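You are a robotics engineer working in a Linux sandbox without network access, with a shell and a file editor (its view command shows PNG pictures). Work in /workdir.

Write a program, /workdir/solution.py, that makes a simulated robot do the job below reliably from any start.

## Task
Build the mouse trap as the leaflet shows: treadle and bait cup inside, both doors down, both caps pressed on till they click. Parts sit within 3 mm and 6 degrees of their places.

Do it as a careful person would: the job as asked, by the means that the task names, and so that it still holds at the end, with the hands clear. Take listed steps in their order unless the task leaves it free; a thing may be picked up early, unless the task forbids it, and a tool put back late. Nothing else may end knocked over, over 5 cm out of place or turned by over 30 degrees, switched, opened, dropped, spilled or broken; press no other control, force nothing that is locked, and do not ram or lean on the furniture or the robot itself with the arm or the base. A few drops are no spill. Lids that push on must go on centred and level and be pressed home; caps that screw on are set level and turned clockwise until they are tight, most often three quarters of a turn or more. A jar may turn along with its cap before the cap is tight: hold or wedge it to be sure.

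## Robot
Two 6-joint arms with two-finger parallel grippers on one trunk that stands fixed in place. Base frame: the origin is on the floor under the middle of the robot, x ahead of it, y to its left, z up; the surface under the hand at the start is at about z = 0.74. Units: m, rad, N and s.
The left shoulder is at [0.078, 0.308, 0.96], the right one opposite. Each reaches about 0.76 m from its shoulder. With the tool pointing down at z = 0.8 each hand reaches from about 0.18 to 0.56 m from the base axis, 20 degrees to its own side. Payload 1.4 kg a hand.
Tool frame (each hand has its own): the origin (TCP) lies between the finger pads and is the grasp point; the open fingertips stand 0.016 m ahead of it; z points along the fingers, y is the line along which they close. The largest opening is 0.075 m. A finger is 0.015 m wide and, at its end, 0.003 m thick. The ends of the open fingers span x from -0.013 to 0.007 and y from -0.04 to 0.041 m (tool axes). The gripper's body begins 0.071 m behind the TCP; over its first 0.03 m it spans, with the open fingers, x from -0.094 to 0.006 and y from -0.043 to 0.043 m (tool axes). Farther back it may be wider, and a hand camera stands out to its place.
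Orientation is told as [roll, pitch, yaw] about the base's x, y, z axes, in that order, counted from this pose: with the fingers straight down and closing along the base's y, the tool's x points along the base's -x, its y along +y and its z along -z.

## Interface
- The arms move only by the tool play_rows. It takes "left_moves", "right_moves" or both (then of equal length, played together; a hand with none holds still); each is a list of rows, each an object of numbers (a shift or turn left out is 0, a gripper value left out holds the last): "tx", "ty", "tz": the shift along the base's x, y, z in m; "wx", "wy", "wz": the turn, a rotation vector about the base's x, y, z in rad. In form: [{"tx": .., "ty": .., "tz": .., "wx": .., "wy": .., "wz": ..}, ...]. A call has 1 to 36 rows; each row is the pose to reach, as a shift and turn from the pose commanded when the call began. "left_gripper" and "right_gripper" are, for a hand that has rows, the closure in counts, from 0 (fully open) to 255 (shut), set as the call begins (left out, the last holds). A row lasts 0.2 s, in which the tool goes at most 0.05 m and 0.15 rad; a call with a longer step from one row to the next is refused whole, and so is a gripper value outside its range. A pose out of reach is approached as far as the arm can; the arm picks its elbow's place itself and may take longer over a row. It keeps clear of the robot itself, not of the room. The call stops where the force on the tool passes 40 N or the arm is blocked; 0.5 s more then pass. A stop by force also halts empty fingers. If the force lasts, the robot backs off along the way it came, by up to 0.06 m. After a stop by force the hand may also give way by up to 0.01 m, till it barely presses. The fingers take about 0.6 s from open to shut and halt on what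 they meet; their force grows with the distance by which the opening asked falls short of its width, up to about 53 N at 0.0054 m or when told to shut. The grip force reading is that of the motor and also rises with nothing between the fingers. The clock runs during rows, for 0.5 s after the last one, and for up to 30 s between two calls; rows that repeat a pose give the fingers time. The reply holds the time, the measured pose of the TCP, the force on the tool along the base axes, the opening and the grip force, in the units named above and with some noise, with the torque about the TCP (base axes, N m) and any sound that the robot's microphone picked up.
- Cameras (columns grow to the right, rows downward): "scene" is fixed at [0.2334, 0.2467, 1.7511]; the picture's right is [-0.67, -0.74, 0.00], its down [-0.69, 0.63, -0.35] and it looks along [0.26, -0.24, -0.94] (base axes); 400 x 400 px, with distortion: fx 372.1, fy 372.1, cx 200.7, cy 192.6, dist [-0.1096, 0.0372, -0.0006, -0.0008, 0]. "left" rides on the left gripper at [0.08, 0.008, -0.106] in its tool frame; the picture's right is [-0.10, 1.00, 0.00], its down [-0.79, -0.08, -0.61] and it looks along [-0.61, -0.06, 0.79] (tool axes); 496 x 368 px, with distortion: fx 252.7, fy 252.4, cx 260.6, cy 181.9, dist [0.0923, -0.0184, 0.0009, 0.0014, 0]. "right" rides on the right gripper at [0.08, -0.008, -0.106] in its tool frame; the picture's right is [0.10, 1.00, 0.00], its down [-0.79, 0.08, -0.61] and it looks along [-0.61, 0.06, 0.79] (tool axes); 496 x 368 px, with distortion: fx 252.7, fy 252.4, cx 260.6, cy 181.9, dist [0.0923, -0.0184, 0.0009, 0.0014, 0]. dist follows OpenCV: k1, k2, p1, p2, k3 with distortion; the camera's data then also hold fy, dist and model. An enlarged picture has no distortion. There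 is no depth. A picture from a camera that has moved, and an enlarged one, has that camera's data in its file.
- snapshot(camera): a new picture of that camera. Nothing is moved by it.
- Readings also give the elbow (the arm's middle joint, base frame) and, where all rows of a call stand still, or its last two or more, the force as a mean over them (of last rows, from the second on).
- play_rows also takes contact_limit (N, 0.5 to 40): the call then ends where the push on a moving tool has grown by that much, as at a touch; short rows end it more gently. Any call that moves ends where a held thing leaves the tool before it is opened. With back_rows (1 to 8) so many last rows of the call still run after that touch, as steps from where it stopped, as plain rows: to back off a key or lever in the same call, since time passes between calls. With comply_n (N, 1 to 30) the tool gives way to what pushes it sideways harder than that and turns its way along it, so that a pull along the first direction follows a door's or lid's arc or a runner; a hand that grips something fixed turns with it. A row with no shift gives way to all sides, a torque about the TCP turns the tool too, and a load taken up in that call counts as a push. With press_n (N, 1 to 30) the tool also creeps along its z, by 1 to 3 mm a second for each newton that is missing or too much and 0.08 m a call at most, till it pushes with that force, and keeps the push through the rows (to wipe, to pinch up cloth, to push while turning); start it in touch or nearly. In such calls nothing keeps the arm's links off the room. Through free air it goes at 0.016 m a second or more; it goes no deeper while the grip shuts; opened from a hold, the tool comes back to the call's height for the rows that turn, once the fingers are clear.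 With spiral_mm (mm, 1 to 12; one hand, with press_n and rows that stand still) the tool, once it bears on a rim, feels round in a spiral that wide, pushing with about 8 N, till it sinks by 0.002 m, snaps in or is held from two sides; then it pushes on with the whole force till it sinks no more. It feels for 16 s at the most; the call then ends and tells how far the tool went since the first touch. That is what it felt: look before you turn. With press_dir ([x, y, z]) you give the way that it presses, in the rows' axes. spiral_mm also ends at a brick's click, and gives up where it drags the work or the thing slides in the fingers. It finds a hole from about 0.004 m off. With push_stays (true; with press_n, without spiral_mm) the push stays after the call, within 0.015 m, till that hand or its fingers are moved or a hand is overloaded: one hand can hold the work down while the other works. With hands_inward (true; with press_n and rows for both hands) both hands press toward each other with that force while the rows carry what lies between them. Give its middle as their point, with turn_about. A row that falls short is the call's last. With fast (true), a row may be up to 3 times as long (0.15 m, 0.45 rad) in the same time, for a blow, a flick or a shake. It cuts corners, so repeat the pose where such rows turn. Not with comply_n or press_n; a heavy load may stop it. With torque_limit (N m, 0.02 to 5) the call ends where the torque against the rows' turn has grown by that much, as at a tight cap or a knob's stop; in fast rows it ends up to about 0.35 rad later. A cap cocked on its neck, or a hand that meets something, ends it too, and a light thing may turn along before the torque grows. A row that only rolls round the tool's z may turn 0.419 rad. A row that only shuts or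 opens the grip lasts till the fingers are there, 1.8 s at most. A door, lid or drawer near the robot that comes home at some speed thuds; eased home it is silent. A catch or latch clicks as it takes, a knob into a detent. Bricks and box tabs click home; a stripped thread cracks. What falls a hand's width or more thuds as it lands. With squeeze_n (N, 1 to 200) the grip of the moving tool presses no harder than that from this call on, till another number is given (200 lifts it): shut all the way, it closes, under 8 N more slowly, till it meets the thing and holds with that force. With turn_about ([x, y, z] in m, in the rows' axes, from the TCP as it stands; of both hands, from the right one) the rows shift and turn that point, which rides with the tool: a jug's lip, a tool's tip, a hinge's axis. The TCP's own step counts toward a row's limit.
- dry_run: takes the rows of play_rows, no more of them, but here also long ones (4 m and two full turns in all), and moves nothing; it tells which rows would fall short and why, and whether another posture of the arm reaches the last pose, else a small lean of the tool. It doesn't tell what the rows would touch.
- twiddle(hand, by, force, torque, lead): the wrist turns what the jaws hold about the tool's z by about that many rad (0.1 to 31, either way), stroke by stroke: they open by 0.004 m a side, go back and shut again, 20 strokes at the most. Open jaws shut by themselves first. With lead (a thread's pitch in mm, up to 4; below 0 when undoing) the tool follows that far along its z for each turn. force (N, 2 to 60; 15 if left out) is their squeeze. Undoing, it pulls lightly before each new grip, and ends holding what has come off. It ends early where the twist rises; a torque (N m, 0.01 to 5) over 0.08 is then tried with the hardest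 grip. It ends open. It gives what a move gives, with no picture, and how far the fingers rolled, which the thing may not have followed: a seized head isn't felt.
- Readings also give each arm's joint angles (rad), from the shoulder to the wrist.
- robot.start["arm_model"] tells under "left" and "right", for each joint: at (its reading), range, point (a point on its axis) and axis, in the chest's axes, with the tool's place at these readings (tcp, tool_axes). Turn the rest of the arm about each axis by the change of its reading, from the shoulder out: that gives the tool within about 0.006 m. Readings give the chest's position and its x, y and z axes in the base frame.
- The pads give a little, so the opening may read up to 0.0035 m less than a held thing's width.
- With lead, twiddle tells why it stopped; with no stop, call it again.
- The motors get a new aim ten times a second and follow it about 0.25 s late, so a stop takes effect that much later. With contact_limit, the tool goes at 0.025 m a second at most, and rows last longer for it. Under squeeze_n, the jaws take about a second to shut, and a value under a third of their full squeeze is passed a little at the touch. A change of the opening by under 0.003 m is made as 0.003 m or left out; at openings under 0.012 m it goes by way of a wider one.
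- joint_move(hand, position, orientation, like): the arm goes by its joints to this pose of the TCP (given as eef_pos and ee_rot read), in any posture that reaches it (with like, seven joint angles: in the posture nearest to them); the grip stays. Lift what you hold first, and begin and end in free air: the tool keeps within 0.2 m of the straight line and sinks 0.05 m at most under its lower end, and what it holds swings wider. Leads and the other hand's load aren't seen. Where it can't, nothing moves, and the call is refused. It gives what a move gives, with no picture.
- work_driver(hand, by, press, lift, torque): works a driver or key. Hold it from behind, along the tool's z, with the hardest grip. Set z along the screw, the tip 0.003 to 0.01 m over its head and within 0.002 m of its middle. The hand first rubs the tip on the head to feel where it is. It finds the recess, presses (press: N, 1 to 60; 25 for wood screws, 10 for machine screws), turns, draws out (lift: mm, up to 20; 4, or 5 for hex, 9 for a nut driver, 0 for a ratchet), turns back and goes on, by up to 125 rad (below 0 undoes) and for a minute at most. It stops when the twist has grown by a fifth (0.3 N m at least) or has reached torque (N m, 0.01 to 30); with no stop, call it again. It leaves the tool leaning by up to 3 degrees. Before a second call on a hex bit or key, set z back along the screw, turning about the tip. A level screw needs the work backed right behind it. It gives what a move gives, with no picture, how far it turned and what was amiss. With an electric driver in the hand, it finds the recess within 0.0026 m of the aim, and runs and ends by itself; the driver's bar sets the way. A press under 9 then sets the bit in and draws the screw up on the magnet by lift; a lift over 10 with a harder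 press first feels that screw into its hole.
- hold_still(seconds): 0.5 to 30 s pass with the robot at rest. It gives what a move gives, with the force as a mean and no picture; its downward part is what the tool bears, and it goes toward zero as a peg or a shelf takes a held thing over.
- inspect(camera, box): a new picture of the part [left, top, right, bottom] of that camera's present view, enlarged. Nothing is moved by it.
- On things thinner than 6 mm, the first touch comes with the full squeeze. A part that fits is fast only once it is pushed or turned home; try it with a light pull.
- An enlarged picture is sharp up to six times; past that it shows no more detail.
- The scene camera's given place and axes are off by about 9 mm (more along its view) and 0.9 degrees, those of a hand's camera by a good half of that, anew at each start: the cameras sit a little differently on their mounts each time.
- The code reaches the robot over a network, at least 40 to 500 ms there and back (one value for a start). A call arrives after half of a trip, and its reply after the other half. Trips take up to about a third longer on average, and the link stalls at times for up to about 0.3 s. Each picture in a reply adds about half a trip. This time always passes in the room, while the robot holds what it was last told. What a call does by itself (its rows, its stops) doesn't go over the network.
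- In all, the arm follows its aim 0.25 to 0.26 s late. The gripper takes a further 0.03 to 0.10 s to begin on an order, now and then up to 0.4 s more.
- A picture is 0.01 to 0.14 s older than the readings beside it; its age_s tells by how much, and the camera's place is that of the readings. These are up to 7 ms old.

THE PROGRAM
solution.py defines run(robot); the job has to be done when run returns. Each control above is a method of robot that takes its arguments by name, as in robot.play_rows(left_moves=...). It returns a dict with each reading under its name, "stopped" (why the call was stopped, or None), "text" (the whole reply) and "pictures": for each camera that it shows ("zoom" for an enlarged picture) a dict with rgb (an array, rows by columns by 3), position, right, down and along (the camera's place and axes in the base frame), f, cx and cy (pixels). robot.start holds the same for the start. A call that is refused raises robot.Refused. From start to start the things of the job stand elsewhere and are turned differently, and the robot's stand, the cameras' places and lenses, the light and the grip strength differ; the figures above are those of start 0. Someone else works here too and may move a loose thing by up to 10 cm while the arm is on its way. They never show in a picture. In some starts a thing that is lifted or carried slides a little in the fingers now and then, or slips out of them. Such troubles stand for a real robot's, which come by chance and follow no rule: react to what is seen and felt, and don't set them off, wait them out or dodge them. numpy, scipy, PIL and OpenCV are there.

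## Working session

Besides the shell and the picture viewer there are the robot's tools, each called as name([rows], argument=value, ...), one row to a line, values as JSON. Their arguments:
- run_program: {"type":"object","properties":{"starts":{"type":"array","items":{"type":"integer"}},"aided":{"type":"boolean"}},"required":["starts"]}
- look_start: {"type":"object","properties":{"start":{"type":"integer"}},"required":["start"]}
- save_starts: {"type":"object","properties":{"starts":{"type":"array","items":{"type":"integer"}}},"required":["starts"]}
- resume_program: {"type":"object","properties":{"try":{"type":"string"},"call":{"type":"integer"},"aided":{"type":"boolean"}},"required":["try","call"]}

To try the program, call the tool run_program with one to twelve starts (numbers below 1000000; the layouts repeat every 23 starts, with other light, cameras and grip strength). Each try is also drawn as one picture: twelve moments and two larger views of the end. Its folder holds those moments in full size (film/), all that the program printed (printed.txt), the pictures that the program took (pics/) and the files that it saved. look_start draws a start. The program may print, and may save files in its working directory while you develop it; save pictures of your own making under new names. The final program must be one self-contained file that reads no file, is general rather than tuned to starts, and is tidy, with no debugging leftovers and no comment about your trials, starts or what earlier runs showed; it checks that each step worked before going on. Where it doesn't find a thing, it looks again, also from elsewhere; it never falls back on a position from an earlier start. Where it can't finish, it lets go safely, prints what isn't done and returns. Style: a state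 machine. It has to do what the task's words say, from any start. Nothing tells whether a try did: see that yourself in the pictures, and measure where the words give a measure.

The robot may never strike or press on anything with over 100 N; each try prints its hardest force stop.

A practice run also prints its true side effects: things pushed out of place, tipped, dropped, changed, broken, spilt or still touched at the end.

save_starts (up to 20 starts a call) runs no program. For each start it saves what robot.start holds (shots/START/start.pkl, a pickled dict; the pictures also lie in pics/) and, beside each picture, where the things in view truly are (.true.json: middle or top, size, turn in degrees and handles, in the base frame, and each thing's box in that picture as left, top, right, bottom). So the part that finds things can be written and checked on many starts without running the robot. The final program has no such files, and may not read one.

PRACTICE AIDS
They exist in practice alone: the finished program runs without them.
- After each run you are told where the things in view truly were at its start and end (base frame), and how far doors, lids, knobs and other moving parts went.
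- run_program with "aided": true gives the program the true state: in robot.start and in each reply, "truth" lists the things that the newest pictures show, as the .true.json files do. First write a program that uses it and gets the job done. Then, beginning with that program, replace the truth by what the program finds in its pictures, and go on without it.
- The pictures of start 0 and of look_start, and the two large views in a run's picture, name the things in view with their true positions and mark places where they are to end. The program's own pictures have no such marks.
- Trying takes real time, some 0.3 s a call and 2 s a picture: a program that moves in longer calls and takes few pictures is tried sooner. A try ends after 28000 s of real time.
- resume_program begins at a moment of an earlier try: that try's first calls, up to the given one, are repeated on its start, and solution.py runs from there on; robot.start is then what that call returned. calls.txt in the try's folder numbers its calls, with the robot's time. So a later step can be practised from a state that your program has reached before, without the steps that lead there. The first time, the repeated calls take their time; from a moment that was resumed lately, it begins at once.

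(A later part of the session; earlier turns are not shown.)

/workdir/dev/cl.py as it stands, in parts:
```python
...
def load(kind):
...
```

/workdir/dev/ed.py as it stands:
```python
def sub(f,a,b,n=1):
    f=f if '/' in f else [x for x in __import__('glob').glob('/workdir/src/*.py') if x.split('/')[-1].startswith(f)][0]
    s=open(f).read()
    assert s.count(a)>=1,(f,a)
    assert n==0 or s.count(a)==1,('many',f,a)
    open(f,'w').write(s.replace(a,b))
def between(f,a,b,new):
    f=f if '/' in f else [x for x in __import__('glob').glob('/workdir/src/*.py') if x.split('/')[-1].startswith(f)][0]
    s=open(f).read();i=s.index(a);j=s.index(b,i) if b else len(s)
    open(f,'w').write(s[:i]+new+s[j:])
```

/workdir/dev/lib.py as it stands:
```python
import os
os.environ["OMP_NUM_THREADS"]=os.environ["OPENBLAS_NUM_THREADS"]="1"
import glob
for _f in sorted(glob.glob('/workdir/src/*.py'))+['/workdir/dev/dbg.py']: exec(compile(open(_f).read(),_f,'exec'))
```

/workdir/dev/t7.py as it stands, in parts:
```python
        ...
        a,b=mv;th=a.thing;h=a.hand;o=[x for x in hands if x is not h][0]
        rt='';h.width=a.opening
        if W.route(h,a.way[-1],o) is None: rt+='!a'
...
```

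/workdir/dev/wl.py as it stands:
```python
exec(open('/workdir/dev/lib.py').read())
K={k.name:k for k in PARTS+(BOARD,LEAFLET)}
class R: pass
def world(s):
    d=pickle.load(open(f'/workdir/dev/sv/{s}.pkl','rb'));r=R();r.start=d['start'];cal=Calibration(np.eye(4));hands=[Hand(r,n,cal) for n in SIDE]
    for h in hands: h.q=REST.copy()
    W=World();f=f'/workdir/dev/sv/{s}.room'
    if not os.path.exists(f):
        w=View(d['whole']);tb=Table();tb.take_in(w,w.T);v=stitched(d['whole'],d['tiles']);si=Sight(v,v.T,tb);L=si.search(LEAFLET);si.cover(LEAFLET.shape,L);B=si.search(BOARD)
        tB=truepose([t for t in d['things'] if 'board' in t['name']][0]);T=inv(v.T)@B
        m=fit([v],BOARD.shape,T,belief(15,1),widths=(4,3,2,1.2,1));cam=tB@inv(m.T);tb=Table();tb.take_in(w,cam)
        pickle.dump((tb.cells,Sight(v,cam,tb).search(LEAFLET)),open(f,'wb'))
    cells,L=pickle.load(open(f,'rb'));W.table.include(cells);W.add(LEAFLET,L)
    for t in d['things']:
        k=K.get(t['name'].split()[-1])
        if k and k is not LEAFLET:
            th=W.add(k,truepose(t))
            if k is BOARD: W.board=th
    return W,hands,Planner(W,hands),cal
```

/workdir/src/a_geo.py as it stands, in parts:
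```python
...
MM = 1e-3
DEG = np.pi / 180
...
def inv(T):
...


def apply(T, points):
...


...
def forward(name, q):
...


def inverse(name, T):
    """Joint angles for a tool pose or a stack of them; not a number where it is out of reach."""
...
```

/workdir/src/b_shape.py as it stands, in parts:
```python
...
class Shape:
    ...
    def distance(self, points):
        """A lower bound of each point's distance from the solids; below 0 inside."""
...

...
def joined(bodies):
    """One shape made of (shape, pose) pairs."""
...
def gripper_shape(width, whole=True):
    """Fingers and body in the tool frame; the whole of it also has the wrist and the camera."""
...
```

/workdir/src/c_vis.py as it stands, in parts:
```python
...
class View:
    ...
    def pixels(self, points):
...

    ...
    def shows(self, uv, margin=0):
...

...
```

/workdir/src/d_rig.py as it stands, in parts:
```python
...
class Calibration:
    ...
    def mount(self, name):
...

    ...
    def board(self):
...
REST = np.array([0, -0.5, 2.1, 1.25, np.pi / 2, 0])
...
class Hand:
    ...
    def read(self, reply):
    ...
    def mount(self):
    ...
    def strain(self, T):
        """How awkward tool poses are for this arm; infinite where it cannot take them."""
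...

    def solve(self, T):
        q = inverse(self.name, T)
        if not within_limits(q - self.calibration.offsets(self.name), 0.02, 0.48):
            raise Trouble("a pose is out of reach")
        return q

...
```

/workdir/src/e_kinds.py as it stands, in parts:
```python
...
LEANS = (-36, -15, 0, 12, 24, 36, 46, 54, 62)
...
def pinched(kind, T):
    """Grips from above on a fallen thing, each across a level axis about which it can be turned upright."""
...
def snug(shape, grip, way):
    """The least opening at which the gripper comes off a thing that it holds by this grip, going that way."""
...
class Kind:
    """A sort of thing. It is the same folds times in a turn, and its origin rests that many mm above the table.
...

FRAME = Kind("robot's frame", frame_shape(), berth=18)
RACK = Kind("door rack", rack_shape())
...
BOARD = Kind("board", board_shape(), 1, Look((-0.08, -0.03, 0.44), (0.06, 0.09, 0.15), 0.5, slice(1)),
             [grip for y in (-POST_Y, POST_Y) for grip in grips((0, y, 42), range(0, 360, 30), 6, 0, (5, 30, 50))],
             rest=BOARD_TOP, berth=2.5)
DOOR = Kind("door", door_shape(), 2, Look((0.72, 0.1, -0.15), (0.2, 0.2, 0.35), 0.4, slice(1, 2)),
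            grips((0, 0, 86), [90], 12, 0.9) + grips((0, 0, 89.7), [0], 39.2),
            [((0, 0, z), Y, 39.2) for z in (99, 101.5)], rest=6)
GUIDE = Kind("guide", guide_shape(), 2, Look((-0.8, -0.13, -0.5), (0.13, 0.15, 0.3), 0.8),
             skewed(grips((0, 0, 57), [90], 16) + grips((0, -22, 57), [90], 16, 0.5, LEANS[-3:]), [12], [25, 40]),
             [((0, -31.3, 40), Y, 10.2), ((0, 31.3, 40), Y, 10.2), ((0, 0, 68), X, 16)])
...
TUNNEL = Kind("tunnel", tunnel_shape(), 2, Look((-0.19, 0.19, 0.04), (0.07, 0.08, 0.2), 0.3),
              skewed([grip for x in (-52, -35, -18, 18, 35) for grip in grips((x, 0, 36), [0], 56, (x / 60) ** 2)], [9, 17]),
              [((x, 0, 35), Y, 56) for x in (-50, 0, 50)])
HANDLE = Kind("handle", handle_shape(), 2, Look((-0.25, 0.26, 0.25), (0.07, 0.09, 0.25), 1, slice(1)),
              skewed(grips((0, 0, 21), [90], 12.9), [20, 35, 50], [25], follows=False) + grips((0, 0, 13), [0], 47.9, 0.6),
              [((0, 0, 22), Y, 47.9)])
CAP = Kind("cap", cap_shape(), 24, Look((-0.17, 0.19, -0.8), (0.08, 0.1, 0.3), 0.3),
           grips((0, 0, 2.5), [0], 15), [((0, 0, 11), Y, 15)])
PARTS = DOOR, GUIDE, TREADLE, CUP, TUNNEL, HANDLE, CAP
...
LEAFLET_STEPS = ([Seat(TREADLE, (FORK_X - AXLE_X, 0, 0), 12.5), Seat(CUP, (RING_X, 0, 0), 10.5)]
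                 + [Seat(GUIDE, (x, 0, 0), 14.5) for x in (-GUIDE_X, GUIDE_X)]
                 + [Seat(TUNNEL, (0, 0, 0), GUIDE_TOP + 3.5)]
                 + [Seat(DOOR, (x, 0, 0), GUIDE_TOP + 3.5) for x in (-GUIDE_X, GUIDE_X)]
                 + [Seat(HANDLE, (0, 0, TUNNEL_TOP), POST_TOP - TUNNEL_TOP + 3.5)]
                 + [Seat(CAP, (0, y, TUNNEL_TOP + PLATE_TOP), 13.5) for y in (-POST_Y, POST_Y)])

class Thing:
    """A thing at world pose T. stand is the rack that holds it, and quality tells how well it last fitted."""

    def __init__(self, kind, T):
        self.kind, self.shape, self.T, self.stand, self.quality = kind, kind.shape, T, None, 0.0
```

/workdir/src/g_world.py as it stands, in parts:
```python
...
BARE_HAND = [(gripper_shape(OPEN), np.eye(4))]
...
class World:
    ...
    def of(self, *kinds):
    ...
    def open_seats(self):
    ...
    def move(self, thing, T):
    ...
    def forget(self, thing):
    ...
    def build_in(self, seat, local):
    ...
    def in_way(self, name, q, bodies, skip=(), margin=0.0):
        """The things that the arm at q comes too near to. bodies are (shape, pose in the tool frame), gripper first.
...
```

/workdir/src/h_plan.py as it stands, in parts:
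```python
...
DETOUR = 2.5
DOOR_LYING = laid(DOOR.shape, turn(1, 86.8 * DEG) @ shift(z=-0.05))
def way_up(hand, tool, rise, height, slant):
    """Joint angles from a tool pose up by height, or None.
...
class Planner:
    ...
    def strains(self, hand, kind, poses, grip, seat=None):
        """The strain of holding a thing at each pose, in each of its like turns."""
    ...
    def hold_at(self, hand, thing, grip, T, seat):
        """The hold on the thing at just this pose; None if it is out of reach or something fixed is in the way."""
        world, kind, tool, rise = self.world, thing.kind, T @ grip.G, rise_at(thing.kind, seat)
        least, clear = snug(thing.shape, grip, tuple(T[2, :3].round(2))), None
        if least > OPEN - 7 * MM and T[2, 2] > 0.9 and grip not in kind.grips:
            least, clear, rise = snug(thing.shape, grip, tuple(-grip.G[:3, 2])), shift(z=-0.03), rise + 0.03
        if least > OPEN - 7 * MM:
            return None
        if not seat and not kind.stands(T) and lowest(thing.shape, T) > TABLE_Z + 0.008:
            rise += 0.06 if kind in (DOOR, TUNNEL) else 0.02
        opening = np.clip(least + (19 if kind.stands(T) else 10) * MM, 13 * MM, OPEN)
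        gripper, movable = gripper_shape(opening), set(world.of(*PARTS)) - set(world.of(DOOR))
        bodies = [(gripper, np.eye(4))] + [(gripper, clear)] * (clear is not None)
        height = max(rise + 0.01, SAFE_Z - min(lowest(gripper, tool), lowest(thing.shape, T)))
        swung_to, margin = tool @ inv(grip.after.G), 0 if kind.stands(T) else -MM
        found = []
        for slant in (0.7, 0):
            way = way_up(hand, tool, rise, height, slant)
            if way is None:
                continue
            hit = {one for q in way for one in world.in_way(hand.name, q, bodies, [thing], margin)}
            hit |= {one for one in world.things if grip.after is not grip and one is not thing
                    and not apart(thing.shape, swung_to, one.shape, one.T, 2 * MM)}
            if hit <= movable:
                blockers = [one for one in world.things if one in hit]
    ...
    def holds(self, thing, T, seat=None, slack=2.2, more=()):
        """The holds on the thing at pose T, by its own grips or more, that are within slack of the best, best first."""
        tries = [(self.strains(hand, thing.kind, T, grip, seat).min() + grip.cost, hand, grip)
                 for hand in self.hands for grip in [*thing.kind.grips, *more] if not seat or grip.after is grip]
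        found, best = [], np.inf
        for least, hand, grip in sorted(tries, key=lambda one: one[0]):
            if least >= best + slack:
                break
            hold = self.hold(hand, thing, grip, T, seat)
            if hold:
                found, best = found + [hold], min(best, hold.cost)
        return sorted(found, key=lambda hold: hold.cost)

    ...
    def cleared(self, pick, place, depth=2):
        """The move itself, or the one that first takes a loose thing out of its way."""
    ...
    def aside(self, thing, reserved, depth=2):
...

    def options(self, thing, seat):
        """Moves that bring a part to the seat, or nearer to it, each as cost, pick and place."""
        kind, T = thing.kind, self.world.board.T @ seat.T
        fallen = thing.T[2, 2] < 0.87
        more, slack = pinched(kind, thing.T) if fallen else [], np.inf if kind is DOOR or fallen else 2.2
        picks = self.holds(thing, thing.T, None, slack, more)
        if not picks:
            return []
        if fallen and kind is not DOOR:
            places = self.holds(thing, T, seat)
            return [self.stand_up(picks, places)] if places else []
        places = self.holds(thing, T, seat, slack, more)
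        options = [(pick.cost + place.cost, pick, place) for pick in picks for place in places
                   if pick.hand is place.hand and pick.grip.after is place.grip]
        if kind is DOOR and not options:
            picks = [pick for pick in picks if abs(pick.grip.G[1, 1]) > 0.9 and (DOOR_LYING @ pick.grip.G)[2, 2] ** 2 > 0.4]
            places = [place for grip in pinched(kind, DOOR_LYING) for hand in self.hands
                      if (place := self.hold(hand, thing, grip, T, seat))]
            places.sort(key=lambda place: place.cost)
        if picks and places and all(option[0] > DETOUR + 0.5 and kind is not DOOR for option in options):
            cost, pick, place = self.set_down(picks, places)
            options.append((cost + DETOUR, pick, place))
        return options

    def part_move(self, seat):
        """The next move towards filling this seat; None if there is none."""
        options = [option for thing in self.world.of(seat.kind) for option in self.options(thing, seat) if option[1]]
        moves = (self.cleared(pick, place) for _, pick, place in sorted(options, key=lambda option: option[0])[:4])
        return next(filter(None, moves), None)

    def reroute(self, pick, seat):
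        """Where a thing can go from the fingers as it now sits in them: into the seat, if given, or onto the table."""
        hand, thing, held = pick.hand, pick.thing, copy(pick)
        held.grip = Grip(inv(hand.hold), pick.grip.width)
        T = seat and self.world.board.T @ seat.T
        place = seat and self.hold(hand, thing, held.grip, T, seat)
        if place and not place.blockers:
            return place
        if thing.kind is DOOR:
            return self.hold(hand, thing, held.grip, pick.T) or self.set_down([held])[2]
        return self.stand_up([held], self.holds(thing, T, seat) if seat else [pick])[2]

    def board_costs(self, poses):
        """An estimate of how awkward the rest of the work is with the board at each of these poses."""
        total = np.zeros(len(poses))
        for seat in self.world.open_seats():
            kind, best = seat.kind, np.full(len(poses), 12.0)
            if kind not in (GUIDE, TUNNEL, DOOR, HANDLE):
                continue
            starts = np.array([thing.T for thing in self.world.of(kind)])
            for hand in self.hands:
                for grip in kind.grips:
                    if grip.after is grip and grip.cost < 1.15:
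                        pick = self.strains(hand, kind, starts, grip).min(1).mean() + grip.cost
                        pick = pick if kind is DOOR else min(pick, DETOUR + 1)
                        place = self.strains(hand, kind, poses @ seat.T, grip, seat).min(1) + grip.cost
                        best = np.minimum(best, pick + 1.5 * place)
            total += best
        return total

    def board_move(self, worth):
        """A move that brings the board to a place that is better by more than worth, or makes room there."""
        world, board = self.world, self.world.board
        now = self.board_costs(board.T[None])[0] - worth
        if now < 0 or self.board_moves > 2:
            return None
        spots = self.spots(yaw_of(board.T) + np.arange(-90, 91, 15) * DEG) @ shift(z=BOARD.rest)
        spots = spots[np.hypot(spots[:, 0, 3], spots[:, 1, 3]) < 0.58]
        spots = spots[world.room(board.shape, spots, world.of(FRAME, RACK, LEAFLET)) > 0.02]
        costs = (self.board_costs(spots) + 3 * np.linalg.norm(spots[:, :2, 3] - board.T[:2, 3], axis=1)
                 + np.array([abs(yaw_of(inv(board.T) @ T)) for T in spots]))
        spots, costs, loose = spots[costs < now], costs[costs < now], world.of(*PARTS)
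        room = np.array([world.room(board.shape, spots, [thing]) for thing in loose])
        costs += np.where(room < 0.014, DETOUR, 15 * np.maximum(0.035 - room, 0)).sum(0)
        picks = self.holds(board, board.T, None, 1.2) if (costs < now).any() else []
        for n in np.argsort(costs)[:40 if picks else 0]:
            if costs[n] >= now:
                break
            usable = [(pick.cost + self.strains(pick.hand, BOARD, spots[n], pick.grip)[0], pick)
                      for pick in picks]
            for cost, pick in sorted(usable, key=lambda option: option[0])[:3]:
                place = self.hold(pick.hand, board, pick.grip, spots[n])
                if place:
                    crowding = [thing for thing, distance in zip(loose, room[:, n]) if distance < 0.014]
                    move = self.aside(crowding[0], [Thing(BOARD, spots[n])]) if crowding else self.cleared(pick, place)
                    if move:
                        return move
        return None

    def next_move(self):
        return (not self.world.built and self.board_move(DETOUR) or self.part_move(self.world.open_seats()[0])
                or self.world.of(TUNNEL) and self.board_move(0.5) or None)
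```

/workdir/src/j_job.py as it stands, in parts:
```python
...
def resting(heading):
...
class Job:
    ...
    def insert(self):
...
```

```bash
cd /workdir; python - <<'E'
import sys;sys.path.insert(0,'dev')
from ed import *
between('h_','    def options(self, thing, seat):','        if not picks:\n            return []','''    def picks(self, thing):
        """The holds on a thing where it is. A door cannot be stood down to be taken anew, so all of its holds count."""
        fallen = thing.T[2, 2] < 0.87
        return self.holds(thing, thing.T, None, np.inf if thing.kind is DOOR or fallen else 2.2,
                          pinched(thing.kind, thing.T) if fallen else ())

    def options(self, thing, picks, seat):
        """Moves that bring a part to the seat, or nearer to it, each as cost, pick and place."""
        kind, T = thing.kind, self.world.board.T @ seat.T
''')
sub('h_','''        if fallen and kind is not DOOR:
''','''        if thing.T[2, 2] < 0.87 and kind is not DOOR:
''')
sub('h_','''        places = self.holds(thing, T, seat, slack, more)
''','''        places = self.holds(thing, T, seat, np.inf if kind is DOOR else 2.2, {pick.grip.after: 0 for pick in picks})
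''')
sub('h_','''for grip in [*thing.kind.grips, *more] if not seat''','''for grip in dict.fromkeys([*thing.kind.grips, *more])
                 if not seat''')
sub('h_','{pick.grip.after: 0 for pick in picks}','[pick.grip.after for pick in picks]')
between('h_','    def part_move(self, seat):','    def reroute','''    def part_move(self):
        """The next move for the present step of the leaflet, or None. Of two like parts, neither is left without a way."""
        kind, table = self.world.open_seats()[0].kind, {}
        for thing in self.world.of(kind):
            picks = self.picks(thing)
            for seat in self.world.open_seats():
                if seat.kind is kind:
                    table[thing, seat] = [option for option in self.options(thing, picks, seat) if option[1]]
        options = []
        for (thing, seat), moves in table.items():
            later = [move[0] for (other, place), rest in table.items() if other is not thing and place is not seat for move in rest]
            options += [(cost + 0.9 * min(later + [20]), pick, place) for cost, pick, place in moves]
        moves = (self.cleared(pick, place) for _, pick, place in sorted(options, key=lambda option: option[0])[:4])
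        return next(filter(None, moves), None)

''')
between('h_','    def board_costs','    def board_move','''    def board_costs(self, poses):
        """An estimate of how awkward the rest of the work is with the board at each of these poses."""
        total = np.zeros(len(poses))
        for kind in GUIDE, TUNNEL, DOOR, HANDLE:
            things = self.world.of(kind)
            if not things:
                continue
            if kind is DOOR:
                ways = [(pick.cost, pick.hand, pick.grip) for pick in min(filter(None, map(self.picks, things)), key=len, default=[])]
            else:
                starts = np.array([thing.T for thing in things])
                ways = [(min(self.strains(hand, kind, starts, grip).min(1).mean() + grip.cost, DETOUR + 1), hand, grip)
                        for hand in self.hands for grip in kind.grips if grip.after is grip and grip.cost < 1.15]
            for seat in self.world.open_seats():
                if seat.kind is kind:
                    total += np.min([np.full(len(poses), 12.0)] + [
                        cost + 1.5 * (self.strains(hand, kind, poses @ seat.T, grip, seat).min(1) + grip.cost)
                        for cost, hand, grip in ways], axis=0)
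        return total

''')
sub('h_','''        return (not self.world.built and self.board_move(DETOUR) or self.part_move(self.world.open_seats()[0])
                or self.world.of(TUNNEL) and self.board_move(0.5) or None)''','''        return not self.world.built and self.board_move(DETOUR) or self.part_move() or self.board_move(0.5)''')
sub('h_','''        least, clear = snug(''','''        if seat and not hand.lens.shows(hand.lens.pixels(inv(grip.G @ hand.mount())[:3, 3]), 20):
            return None
        least, clear = snug(''')
E
cat > /tmp/t.py <<'E'
exec(open('/workdir/dev/wl.py').read())
W,hands,P,cal=world(10)
h=hands[1]
for k in PARTS:
    print(k.name,[(round(np.arccos(-g.G[2,2])/DEG),round(g.width/MM)) for g in k.grips if g.after is g and not h.lens.shows(h.lens.pixels(inv(g.G@h.mount())[:3,3]),20)])
for g in pinched(DOOR,DOOR_LYING): print(round(np.arcsin(g.G[2,0])/DEG),round(g.G[2,2],2),h.lens.pixels(inv(g.G@h.mount())[:3,3]).round(),round(g.cost,2),end='; ')
E
python /tmp/t.py; (python dev/t7.py 0 1 2 3 4 5 6 7 8 9 10 11 > /tmp/a.txt 2>&1 & python dev/t7.py 12 13 14 15 16 17 18 19 20 21 22 > /tmp/b.txt 2>&1; wait); cat /tmp/a.txt /tmp/b.txt
```

```text
door [(46, 12), (54, 12), (62, 12), (46, 39), (54, 39), (62, 39)]
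guide []
treadle []
cup []
tunnel []
handle []
cap []
-51 -0.63 [273.   2.] 0.28; -56 -0.56 [274.  -9.] 0.3; -63 -0.46 [277. -25.] 0.31; -75 -0.26 [282. -52.] 0.3; -88 0.03 [291. -81.] 0.31; -69 0.36 [300. -82.] 0.46; -57 0.54 [304. -45.] 0.51; -50 0.64 [304.  -1.] 0.52; -44 0.72 [303.  49.] 0.51; 57 0.54 [246. 336.] 0.28; 62 0.47 [246. 326.] 0.3; 69 0.36 [247. 311.] 0.31; 81 0.15 [247. 287.] 0.3; 82 -0.14 [249. 253.] 0.31; 63 -0.46 [251. 216.] 0.46; 51 -0.63 [253. 193.] 0.51; 44 -0.72 [254. 180.] 0.52; 38 -0.79 [254. 169.] 0.51; -51 -0.63 [273.  -2.] 0.27; -56 -0.56 [275. -14.] 0.29; -63 -0.46 [278. -31.] 0.3; -75 -0.26 [283. -59.] 0.29; -88 0.03 [292. -93.] 0.3; -69 0.36 [302. -98.] 0.45; -57 0.54 [307. -60.] 0.5; -50 0.64 [308. -14.] 0.51; -44 0.72 [307.  40.] 0.5; 57 0.54 [246. 340.] 0.27; 62 0.47 [246. 329.] 0.29; 69 0.36 [246. 314.] 0.3; 81 0.15 [247. 289.] 0.29; 82 -0.14 [249. 255.] 0.3; 63 -0.46 [251. 217.] 0.45; 51 -0.63 [252. 194.] 0.5; 44 -0.72 [253. 181.] 0.51; 38 -0.79 [254. 169.] 0.5; 0 31s  tre:L12>[0.45 0.53 -2] boa:L5>[0.42 0.08 15]from[0.53 0.10] tre:L12 cup:R24 gui:L12 gui:L12 tun:L12 doo:R24(1.1,1.3) boa:R30>[0.40 -0.07 -15]from[0.42 0.08] doo:R24 han:R12 cap:R12 cap:R24
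1 35s  han:R12>[0.42 -0.37 -114] boa:L5>[0.42 0.03 15]from[0.51 0.07] tre:L36s(2.4,0.6)>[0.57 0.18 -29] tre:L24 cup:L12 gui:L12 gui:L24 tun:L21s(1.8,0.4) doo:R24 doo:R36(1.7,2.4) han:R24 cap:R12 cap:R24
2 23s  boa:R30>[0.47 0.00 15]from[0.49 0.04] tre:L12 cup:R24 gui:L12 gui:R46(1.7,1.1)!a!b tun:L29s(2.1,0.7) doo:R24(1.1,1.2) doo:R36(1.7,2.3) han:R24 cap:R12 cap:L24
3 44s  cap:R12>[0.38 -0.35 -59] boa:L30>[0.35 0.03 0]from[0.56 0.14] tre:R0s(2.3,0.1) cup:L12 gui:L12 gui:L12 tun:L12 doo:R12 doo:R24 han:R12 cap:R12 cap:R12
4 30s  tre:R24 cup:L24 gui:L24 gui:L54(1.6,2.2)!b tun:L54(2.2,1.4)>[0.65 0.28 27] tun:L36(0.6,1.3) doo:R24 doo:R24(1.1,1.3) han:R42(2.7,2.2) cap:R12 cap:R12
5 39s  han:R12>[0.40 -0.37 -114] boa:L30>[0.38 -0.07 -30]from[0.54 0.05] tre:L12 cup:L24 gui:L12 gui:L36!b tun:L24 doo:R0 doo:R24 han:R12 cap:R12 cap:R12
6 19s  han:L12>[0.45 0.55 78] boa:L5>[0.40 0.05 0]from[0.54 0.15] tre:L24 cup:R46(1.2,0.9) gui:L12 gui:L12 tun:L12 doo:R24 STUCK at door
7 20s  tre:L36>[0.42 -0.02 35] tre:R12 cup:R12 gui:R12 gui:L54(2.8,1.9)>[0.45 -0.07 -5] gui:R12 tun:R24 doo:R0 doo:R24 han:R12 cap:R12 cap:R12
8 29s  boa:L5>[0.45 0.03 45]from[0.53 0.13] tun:L24>[0.50 0.25 -50] tre:L54(2.3,1.4)>[0.40 0.58 24] tre:L24 cup:R24 gui:L12 gui:L36 tun:L12 doo:R24 doo:R36(1.7,2.2) han:R24 cap:L12 cap:L24
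9 24s  han:R12>[0.45 -0.32 -119] boa:L30>[0.42 -0.05 75]from[0.55 0.20] tre:L24 cup:L12 gui:L12 gui:L36 tun:L36 doo:R24 doo:R24(1.3,2.1) han:R12 cap:L12 cap:R12
10 25s  boa:R5>[0.38 -0.25 15]from[0.42 -0.18] tre:R0 cup:R24 gui:L46(1.2,1.4) gui:L46(2.2,1.6)!b tun:R36 doo:R0 doo:R12 han:R12 cap:R12 STUCK at cap
11 31s  han:R24>[0.45 -0.32 -56] boa:L5>[0.45 0.05 45]from[0.52 0.21] tre:L12 cup:L12 gui:L12 gui:L24 tun:L36 doo:R24(1.1,1.4) boa:R30>[0.47 0.00 45]from[0.45 0.05] doo:R24(1.3,1.2) han:R24 cap:R12 cap:L24
12 32s  boa:R30>[0.42 0.03 -30]from[0.52 0.05] tre:R54(2.2,1.7)!a!b cup:L12 gui:L12 gui:L24 tun:L21s(2.1,0.4) doo:R24 doo:R36(1.7,2.6) han:R48(2.9,2.5)>[0.45 -0.35 6] han:R24 cap:R12 cap:R24
13 37s  cup:L12>[0.38 0.50 51] boa:L5>[0.35 0.05 -30]from[0.52 0.13] tre:R12 cup:L12 gui:L12 gui:L12 tun:L21s(1.9,0.4) doo:R12 doo:R36 han:R12 cap:R12 cap:R24
14 30s  tre:L12>[0.45 0.58 73] cap:R12>[0.52 -0.32 -40] boa:L5>[0.42 0.03 0]from[0.53 0.14] tre:L12 cup:L12 gui:L12 gui:L24 tun:L36(1.3,0.7) doo:R24 doo:R36(1.7,2.5) han:R24 cap:R12 cap:R24
15 50s  tre:L12>[0.45 0.03 27] boa:L5>[0.32 0.00 -15]from[0.45 0.21] tre:L12 cup:L12 gui:L12 gui:L12 tun:L12 doo:R0 doo:R24 han:R12 cap:L12 cap:L36(1.3,1.5)
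16 29s  cap:R12>[0.42 -0.30 -35] boa:L30>[0.40 -0.07 -15]from[0.52 0.14] tre:L24 cup:L12 gui:L12 gui:L36(0.7,1.3)!b tun:L24 doo:R24 doo:R24(1.3,1.3) han:L46s(3.4,1.1) cap:R12 cap:R12
17 36s  boa:R30>[0.42 -0.10 15]from[0.54 0.03] tre:R12 cup:L36 gui:L12 gui:L12>[0.35 0.10 -82] gui:R12 tun:L36 doo:R24 doo:R24 han:R12 cap:L24 cap:R12
18 14s  cap:R12>[0.40 -0.60 -64] boa:R30>[0.42 -0.17 -30]from[0.58 -0.16] tre:R0 cup:R12 gui:L36 gui:L46(1.2,1.3) STUCK at tunnel
19 32s  boa:L5>[0.45 0.13 60]from[0.48 0.18] tre:L12 cup:L12 gui:L12 gui:L12 tun:L29s(2.0,0.6) doo:R36(1.7,2.0) boa:R30>[0.42 -0.17 -15]from[0.45 0.13] doo:R24(1.3,1.1) han:R24(1.4,1.0) cap:R12 cap:L36
20 27s  boa:L5>[0.40 0.00 -15]from[0.50 0.09] tre:L12 cup:L12 gui:L12 gui:L24 tun:L15s(1.8,0.4) doo:R24 doo:R36(1.7,1.9) han:R12 cap:L12 cap:R12
21 34s  han:R12>[0.45 -0.42 62] boa:L30!b>[0.40 -0.15 90]from[0.55 0.15] tre:L24>[0.38 0.08 -13] tre:R12 cup:R12 gui:L24 gui:L12>[0.38 0.08 -95] gui:R12 tun:L39s(2.5,0.9) doo:R24 doo:R24 han:R12 cap:R12 cap:R36
22 32s  tre:R12>[0.40 -0.22 -40] boa:L5>[0.42 0.03 0]from[0.50 0.12] tre:R12 cup:L36 gui:L12 gui:L24 tun:L21s(1.8,0.4) doo:R24 doo:R36(1.7,2.1) han:R12 cap:R12 cap:L12
```

```bash
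cd /workdir; python - <<'E'
import sys;sys.path.insert(0,'dev')
from ed import *
sub('h_',"ways = [(pick.cost, pick.hand, pick.grip) for pick in min(filter(None, map(self.picks, things)), key=len, default=[])]",
"""picks = min(filter(None, map(self.picks, things)), key=len, default=[])
                ways = [(pick.cost, pick.hand, pick.grip) for pick in picks
                        if pick.grip.cost < 1.15 and pick.hand.sees_foot(pick.grip)]""")
sub('h_',"not hand.lens.shows(hand.lens.pixels(inv(grip.G @ hand.mount())[:3, 3]), 20):","not hand.sees_foot(grip):")
sub('d_',"    def solve(self, T):",'''    def sees_foot(self, grip):
        """Whether the foot of a thing that is held by this grip is in the camera's view."""
        return self.lens.shows(self.lens.pixels(inv(grip.G @ self.mount())[:3, 3]), 20)

    def solve(self, T):''')
sub('dev/t7.py',"        rt='';h.width","        o.q=next((resting(x) for x in (-0.7,-0.35,0) if not W.in_way(o.name,resting(x),BARE_HAND,margin=0.04)),REST)\n        rt='';h.width")
E
cat > dev/t11.py <<'E'
exec(open('/workdir/dev/wl.py').read())
W,hands,P,cal=world(10)
for seat in LEAFLET_STEPS[:8]:
    W.forget(W.of(seat.kind)[0]);W.build_in(seat,seat.T)
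d=W.of(CAP)[0];h=hands[1];print(d.T[:3,3])
for k,g in enumerate(CAP.grips):
    out=[]
    for n,R in enumerate(CAP.turns):
        T=d.T@R@g.G;q=inverse('right',T)
        if np.isfinite(h.strain(T)):
            gr=gripper_shape(0.034);w=way_up(h,T,0.025,0.11,0.7)
            if w is None: continue
            ds=[FRAME.shape.distance(apply(forward('right',q),gr.skin)).min() for q in w]
            out.append((round(min(ds)/MM),n,np.argmin(ds),round(float(h.strain(T)),1)))
    print(LEANS[k],sorted(out)[::-1][:4])
E
python dev/t11.py; grep -l "as far as\|short" runs/018_start33/notes.txt; grep -n -E "MOVE|TROUBLE|STOP|EXTRA" runs/018_start33/notes.txt | cut -c1-250 | tail
```

```text
[ 0.175 -0.27   0.74 ]
-36 [(12, 7, np.int64(2), 0.0), (8, 8, np.int64(2), 0.0), (8, 6, np.int64(2), 0.0), (4, 9, np.int64(3), 0.0)]
-15 [(4, 8, np.int64(3), 0.0), (4, 6, np.int64(3), 0.0), (2, 7, np.int64(1), 0.0), (-4, 9, np.int64(0), 0.0)]
0 [(-7, 6, np.int64(2), 0.0), (-18, 5, np.int64(1), 0.0), (-27, 10, np.int64(1), 0.0), (-27, 4, np.int64(1), 0.0)]
12 [(-32, 15, np.int64(0), 0.5), (-32, 1, np.int64(0), 0.4)]
24 []
36 []
46 []
54 []
62 []
runs/018_start33/notes.txt
461:[601 772s] MOVE cap right lean 36 w15 cost 1.2 1.5 [ 0.1696 -0.2677] -> seat
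466:[606 784s] EXTRA {'right hand out of reach, approached as far as the arm can': "row 8 (row 8: the arm would meet the robot's body; short by 0.004 m and 0.0 rad)"}
469:[608 786s] EXTRA {'right hand out of reach, approached as far as the arm can': "row 1 (row 1: the arm would meet the robot's body; short by 0.01 m and 0.017 rad)"}
472:[610 787s] EXTRA {'right hand out of reach, approached as far as the arm can': "row 1 (row 1: the arm would meet the robot's body; short by 0.009 m and 0.017 rad)"}
475:[612 788s] EXTRA {'right hand out of reach, approached as far as the arm can': "row 1 (row 1: the arm would meet the robot's body; short by 0.01 m and 0.017 rad)"}
478:[614 789s] EXTRA {'right hand out of reach, approached as far as the arm can': "row 1 (row 1: the arm would meet the robot's body; short by 0.004 m and 0.017 rad)"}
479:[617 792s] EXTRA {'the right forearm leant on something, up to 5 N': ''}
480:[618 793s] EXTRA {'the right forearm leant on something, up to 9 N': ''}
507:[647 831s] EXTRA {'heard': 'snap'}
515:[652 837s] TROUBLE the board is not seen
```

```bash
cd /workdir; cat > /tmp/t.py <<'E'
exec(open('/workdir/dev/lib.py').read())
f=open('runs/018_start33/log.pks','rb');L=[]
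while True:
    try: L.append(pickle.load(f))
    except EOFError: break
for n in range(603,626):
    nm,k,r=L[n]
    if 'right_joint angles' not in r: continue
    q=np.delete(r['right_joint angles'],2);T=forward('right',q);g=gripper_shape(r['right_width'])
    ds=[]
    for c in g.corners:
        P=np.vstack([np.linspace(a,b,12) for a in c for b in c]);ds.append(round(FRAME.shape.distance(apply(T,P)).min()/MM))
    print(n,q.round(2),np.round(r['right_eef_pos'],3),np.round(r['right_ee_rot'],2),ds,'SHORT' if 'as far' in r['text'] else '')
E
python /tmp/t.py; sed -n 461,485p runs/018_start33/notes.txt | cut -c1-150
```

```text
603 [0.11 0.47 2.01 1.27 1.5  0.04] [ 0.221 -0.269  0.868] [0.04 0.61 0.06] [46, 62, 73, 83, 45, 60, 71, 80, 85, 122, 110, 96] 
606 [0.13 0.57 2.25 0.96 1.49 0.05] [ 0.178 -0.27   0.801] [0.04 0.63 0.07] [4, 19, 30, 40, 3, 17, 28, 38, 42, 80, 54, 58] SHORT
608 [0.13 0.57 2.25 0.96 1.49 0.05] [ 0.178 -0.27   0.801] [0.04 0.64 0.07] [4, 19, 30, 40, 3, 17, 28, 38, 42, 80, 54, 58] SHORT
610 [0.13 0.57 2.25 0.96 1.49 0.05] [ 0.178 -0.27   0.801] [0.04 0.64 0.07] [4, 19, 30, 40, 3, 17, 28, 38, 42, 80, 54, 58] SHORT
612 [0.13 0.57 2.25 0.96 1.49 0.05] [ 0.178 -0.27   0.801] [0.04 0.64 0.07] [4, 19, 30, 40, 3, 17, 28, 38, 42, 80, 54, 58] SHORT
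614 [0.13 0.57 2.25 0.96 1.49 0.05] [ 0.178 -0.27   0.801] [0.04 0.64 0.07] [4, 19, 30, 40, 3, 17, 28, 38, 42, 80, 54, 58] SHORT
615 [0.13 0.59 2.25 0.94 1.49 0.05] [ 0.178 -0.27   0.796] [0.04 0.63 0.07] [6, 19, 30, 40, 5, 17, 28, 37, 42, 80, 50, 57] 
616 [0.13 0.6  2.25 0.92 1.49 0.05] [ 0.178 -0.269  0.792] [0.04 0.63 0.07] [8, 18, 30, 40, 6, 16, 27, 37, 42, 79, 46, 57] 
617 [0.13 0.62 2.25 0.89 1.49 0.05] [ 0.18  -0.269  0.786] [0.04 0.62 0.07] [12, 21, 32, 42, 10, 19, 30, 39, 44, 81, 45, 57] 
618 [0.13 0.64 2.24 0.87 1.49 0.05] [ 0.182 -0.269  0.779] [0.04 0.61 0.07] [17, 24, 35, 44, 15, 22, 32, 42, 46, 83, 41, 49] 
619 [0.13 0.66 2.25 0.86 1.49 0.05] [ 0.179 -0.269  0.776] [0.04 0.63 0.07] [15, 20, 31, 41, 13, 18, 29, 38, 43, 80, 39, 47] 
620 [0.13 0.67 2.24 0.85 1.49 0.05] [ 0.178 -0.268  0.772] [0.04 0.63 0.07] [17, 19, 31, 41, 15, 18, 28, 38, 43, 80, 36, 43] 
621 [0.13 0.69 2.24 0.84 1.49 0.05] [ 0.178 -0.268  0.769] [0.04 0.63 0.07] [18, 19, 30, 40, 17, 17, 28, 37, 42, 80, 33, 40] 
622 [0.13 0.71 2.24 0.82 1.49 0.05] [ 0.177 -0.269  0.764] [0.04 0.63 0.07] [21, 20, 29, 40, 20, 18, 27, 37, 42, 79, 31, 34] 
623 [0.13 0.73 2.24 0.8  1.49 0.05] [ 0.177 -0.269  0.759] [0.04 0.63 0.06] [26, 22, 29, 39, 25, 20, 27, 37, 42, 79, 28, 30] 
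624 [0.13 0.74 2.24 0.8  1.49 0.05] [ 0.177 -0.269  0.755] [0.04 0.64 0.06] [29, 23, 29, 39, 28, 21, 27, 37, 42, 79, 25, 27] 
625 [0.13 0.74 2.24 0.8  1.49 0.05] [ 0.177 -0.269  0.756] [0.04 0.64 0.06] [29, 23, 29, 39, 28, 22, 28, 37, 42, 79, 25, 27] 
[601 772s] MOVE cap right lean 36 w15 cost 1.2 1.5 [ 0.1696 -0.2677] -> seat
[601 772s] APPROACH cpu 105
[602 778s]  grip 34.0 -> 34.7
[605 782s]  loose #181 q0.89 n61 d(-0.25 -0.09 0.12 | -0.03 0.03 0.00) sd(0.3 0.2 1.3|0.5 0.5 0.5)  truth[-6.3  2.4  0.1] yaw-0
[605 782s] GRASP cpu 106
[606 784s] EXTRA {'right hand out of reach, approached as far as the arm can': "row 8 (row 8: the arm would meet the robot's body; short by 0.004 m an
[606 784s]  settle (3.96 -1.02 19.95 | 0.32 0.68 -0.17) looks 0
[607 784s]  loose #182 q0.93 n55 d(0.89 0.57 0.04 | 0.08 0.33 0.00) sd(0.1 0.2 1.1|0.5 0.5 0.5)  truth[-5.4  2.9  0. ] yaw-0
[608 786s] EXTRA {'right hand out of reach, approached as far as the arm can': "row 1 (row 1: the arm would meet the robot's body; short by 0.01 m and
[608 786s]  settle (2.96 -1.56 19.93 | 0.39 0.35 -0.12) looks 1
[609 786s]  loose #183 q0.96 n55 d(0.08 0.00 0.09 | 0.11 0.23 -0.00) sd(0.1 0.1 1.1|0.5 0.5 0.5)  truth[-5.3  2.9  0.1] yaw-0
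[610 787s] EXTRA {'right hand out of reach, approached as far as the arm can': "row 1 (row 1: the arm would meet the robot's body; short by 0.009 m an
[610 787s]  settle (2.91 -1.55 19.87 | 0.41 0.45 -0.10) looks 1
[611 787s]  loose #184 q0.95 n55 d(0.01 -0.02 0.10 | 0.07 0.30 0.00) sd(0.1 0.1 1.1|0.5 0.5 0.5)  truth[-5.3  2.9  0.1] yaw-0
[612 788s] EXTRA {'right hand out of reach, approached as far as the arm can': "row 1 (row 1: the arm would meet the robot's body; short by 0.01 m and
[612 788s]  settle (2.88 -1.54 19.87 | 0.38 0.38 -0.13) looks 1
[613 788s]  loose #185 q0.94 n55 d(0.03 -0.00 0.05 | 0.07 0.27 0.00) sd(0.1 0.2 1.1|0.5 0.5 0.5)  truth[-5.3  2.9  0.1] yaw-0
[614 789s] EXTRA {'right hand out of reach, approached as far as the arm can': "row 1 (row 1: the arm would meet the robot's body; short by 0.004 m an
[617 792s] EXTRA {'the right forearm leant on something, up to 5 N': ''}
[618 793s] EXTRA {'the right forearm leant on something, up to 9 N': ''}
[624 799s]  descend -0.6 (2.53 -0.46 -0.64 | 0.40 0.43 0.09) lags [-1.6, -4.7, -2.6, -2.0, -1.0, -1.9, -1.9, -0.6] F [1.0, -0.2, 2.9]
[625 802s]  grip 0.0 -> 13.5
[625 802s] LIFT cpu 106
[627 805s]  held #186 q0.98 n42 d(-0.24 0.07 0.02 | 0.18 0.43 -0.01) sd(0.1 0.2 0.8|0.7 0.5 0.8) w13.5  truth[-6.1  0.8  0.3] yaw-0
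[627 805s] CARRY cpu 107
```

```bash
cd /workdir; python - <<'E'
import sys;sys.path.insert(0,'dev')
from ed import *
sub('e_',"berth=18","berth=11")
sub('h_',"for slant in (0.7, 0):","for slant in (0.7, 0, 1.3):")
sub('e_','''

class Thing:''','''TRAP = Kind("trap", joined([(BOARD.shape, np.eye(4))] + [(seat.kind.shape, seat.T) for seat in LEAFLET_STEPS]), berth=8)


class Thing:''')
sub('h_','''    def next_move(self):
        return not self.world.built and self.board_move(DETOUR) or''','''    def early_move(self):
        """A move that takes a part aside which the trap would later keep the hands from."""
        world = self.world
        world.things.append(Thing(TRAP, world.board.T))
        shut_in = [thing for thing in world.of(TUNNEL, HANDLE, CAP) if not self.picks(thing)]
        trap = world.things.pop()
        return next(filter(None, (self.aside(thing, [trap]) for thing in shut_in)), None)

    def next_move(self):
        return not self.world.built and (self.board_move(DETOUR) or self.early_move()) or''')
E
(python dev/t7.py 0 1 2 3 4 5 6 7 8 9 10 11 > /tmp/a.txt 2>&1 & python dev/t7.py 12 13 14 15 16 17 18 19 20 21 22 > /tmp/b.txt 2>&1; wait); cat /tmp/a.txt /tmp/b.txt
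```

```text
Still running in the background as job /tmp/bash_jobs.1000/81c7c81cd446 (pid 6489).
```

```bash
cd /workdir; cat /tmp/a.txt /tmp/b.txt
```

```text
0 44s  tre:L12>[0.45 0.53 -2] cup:R12>[0.40 -0.40 -45] boa:L30>[0.40 -0.05 0]from[0.53 0.10] tre:L12 cup:R12 gui:L12 gui:L36 tun:L24 doo:R24 doo:R24(1.1,1.4) han:R12 cap:R12 cap:R24
1 55s  han:R12>[0.42 -0.37 -114] boa:L30>[0.42 -0.02 15]from[0.51 0.07] tre:L36s(2.4,0.6)>[0.55 0.18 -29] tre:L24 cup:L12 gui:L12 gui:L36(0.6,1.3) tun:L21s(1.8,0.7) doo:R24 doo:R24(1.1,1.9) han:R12 cap:R12 cap:R24
2 46s  han:R12>[0.42 -0.40 32] boa:R30>[0.40 -0.17 0]from[0.49 0.04] tre:R0 cup:R12 gui:L24 gui:R46(1.7,1.1) tun:L39s(2.4,1.6) doo:R24 doo:R24 han:R12 cap:R12 cap:R12
3 64s  cap:R12>[0.38 -0.35 -59] boa:L30>[0.35 0.03 0]from[0.56 0.14] tre:R0s(2.3,0.1) cup:L12 gui:L12 gui:L12 tun:L12 doo:R12 doo:R24 han:R12 cap:R12 cap:R12
4 31s  tre:R24 cup:L24 gui:L24 gui:L54(1.6,2.2) tun:L54(2.2,1.4)>[0.65 0.28 27] tun:L36(0.6,1.3) doo:R24 doo:R24(1.1,1.3) han:R42(2.7,2.2) cap:R12 cap:R12
5 50s  han:R12>[0.40 -0.37 -114] boa:R30>[0.38 -0.07 -30]from[0.54 0.05] tre:L12 cup:L24 gui:L12 gui:L36!b tun:L24 doo:R0 doo:R24 han:R12 cap:R12 cap:R12
6 33s  cap:R12>[0.42 -0.30 -83] cap:R12>[0.52 -0.32 -34] boa:L5>[0.40 -0.05 0]from[0.54 0.15] tre:L24 cup:R46(1.2,0.9) gui:L12 gui:L36 tun:L24 doo:R24 doo:R24(1.3,1.4) han:L24 cap:R12 cap:R12
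7 44s  tre:L36>[0.42 -0.02 35] tre:R12 cup:R12 gui:R12 gui:L54(2.8,1.9)>[0.45 -0.07 -5] gui:R12 tun:R24 doo:R0 doo:R24 han:R12 cap:R12 cap:R12
8 73s  boa:L30>[0.45 0.00 60]from[0.53 0.13] tun:L24>[0.47 0.25 -50] tre:L54(2.3,1.5)>[0.42 -0.22 -66] tre:R12 cup:R12 gui:L12 gui:L12>[0.35 0.25 -81] gui:R46(1.4,1.1) tun:L12 doo:R24(1.1,1.2) doo:R24(1.3,1.7) han:R24 cap:R24 cap:L24
9 39s  han:R12>[0.45 -0.32 -119] boa:L30>[0.40 -0.05 75]from[0.55 0.20] tre:L24 cup:L12 gui:L12 gui:L36 tun:L36 doo:R24 doo:R24(1.3,1.6) han:R12 cap:R12 cap:L12
10 48s  cap:R36(1.2,1.3)>[0.25 -0.25 -45] tre:R0 cup:R24 gui:L36 gui:L46(2.2,1.6) tun:R36 doo:R12 doo:R24 han:R0 cap:R12 cap:R12
11 63s  han:R24>[0.45 -0.32 -56] cap:R12>[0.45 -0.25 -5] boa:L30>[0.42 -0.05 30]from[0.52 0.21] tre:L24 cup:R12 gui:L12 gui:L36(0.6,1.6) tun:L36 doo:R24 doo:R24(1.3,1.6) han:R12 cap:R12 cap:R12
12 61s  boa:R30>[0.40 -0.02 -30]from[0.52 0.05] tre:L0>[0.40 0.18 -125] tre:L12 cup:L24 gui:L12 gui:L36 tun:L21s(2.1,0.5) doo:R24 doo:R24(1.1,1.6) han:R48(2.9,2.5)>[0.45 -0.35 6] han:R12 cap:R12 cap:R12
13 66s  cup:L12>[0.38 0.50 51] boa:L5>[0.35 0.05 -30]from[0.52 0.13] cap:R12>[0.35 -0.37 -38] tre:R12 cup:L12 gui:L12 gui:L12 tun:L21s(1.9,0.4) doo:R12 doo:R36 han:R12 cap:R12 cap:R24
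14 43s  han:R12>[0.45 -0.35 41] cap:L12>[0.45 0.55 65] boa:L30>[0.42 -0.07 0]from[0.53 0.14] tre:L24 cup:L24 gui:L12 gui:L54(1.6,2.5)!b tun:L36(1.3,0.7) doo:R24 doo:R24(1.3,1.2) han:R12 cap:R12 cap:L24
15 47s  tre:L12>[0.45 0.03 27] boa:L5>[0.32 0.00 -15]from[0.45 0.21] tre:L12 cup:L12 gui:L12 gui:L12 tun:L12 doo:R0 doo:R24 han:R12 cap:L12 cap:L12
16 35s  cap:R12>[0.42 -0.30 -35] boa:L30>[0.40 -0.07 -15]from[0.52 0.14] tre:L24 cup:L12 gui:L12 gui:L36(0.7,1.3)!b tun:L24 doo:R24 doo:R24(1.3,1.3) han:L46s(3.4,1.1) cap:R12 cap:R12
17 50s  boa:R30>[0.42 -0.10 15]from[0.54 0.03] tre:R12 cup:L36 gui:L12 gui:L12>[0.35 0.10 -82] gui:R12 tun:L36 doo:R24 doo:R24 han:R12 cap:L24 cap:R12
18 18s  cap:R12>[0.40 -0.60 -64] boa:R30>[0.42 -0.17 -30]from[0.58 -0.16] tre:R0 cup:R12 gui:L36 gui:L46(1.2,1.3) STUCK at tunnel
19 27s  boa:L30>[0.42 -0.17 30]from[0.48 0.18] tre:L46(0.9,1.5) cup:R12 gui:L36 gui:L12>[0.35 0.05 -91] gui:R12 tun:L46(1.9,1.6) doo:R24 doo:R24(1.3,1.1) han:R24(1.4,0.9) cap:R12 cap:L36
20 46s  boa:L5>[0.40 -0.02 -15]from[0.50 0.09] tre:L12 cup:L12 gui:L12 gui:L36 tun:L15s(1.8,0.5) doo:R24 doo:R24(1.3,1.6) han:R0!a!b cap:L12 cap:R12
21 50s  han:R12>[0.45 -0.42 62] boa:L30>[0.40 -0.15 -90]from[0.55 0.15] tre:L24 cup:R12 gui:L24 gui:L12>[0.38 0.08 -95] gui:R12 tun:L39s(2.5,0.9) doo:R24 doo:R24 han:R12 cap:R12 cap:R36
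22 39s  tre:R12>[0.42 -0.27 -10] cap:R12>[0.35 -0.22 -19] boa:L5>[0.40 -0.05 -15]from[0.50 0.12] tre:R12 cup:L36 gui:L12 gui:L36 tun:L26s(1.9,0.6) doo:R24 doo:R24(1.3,1.5) han:R12 cap:R12 cap:L12
```

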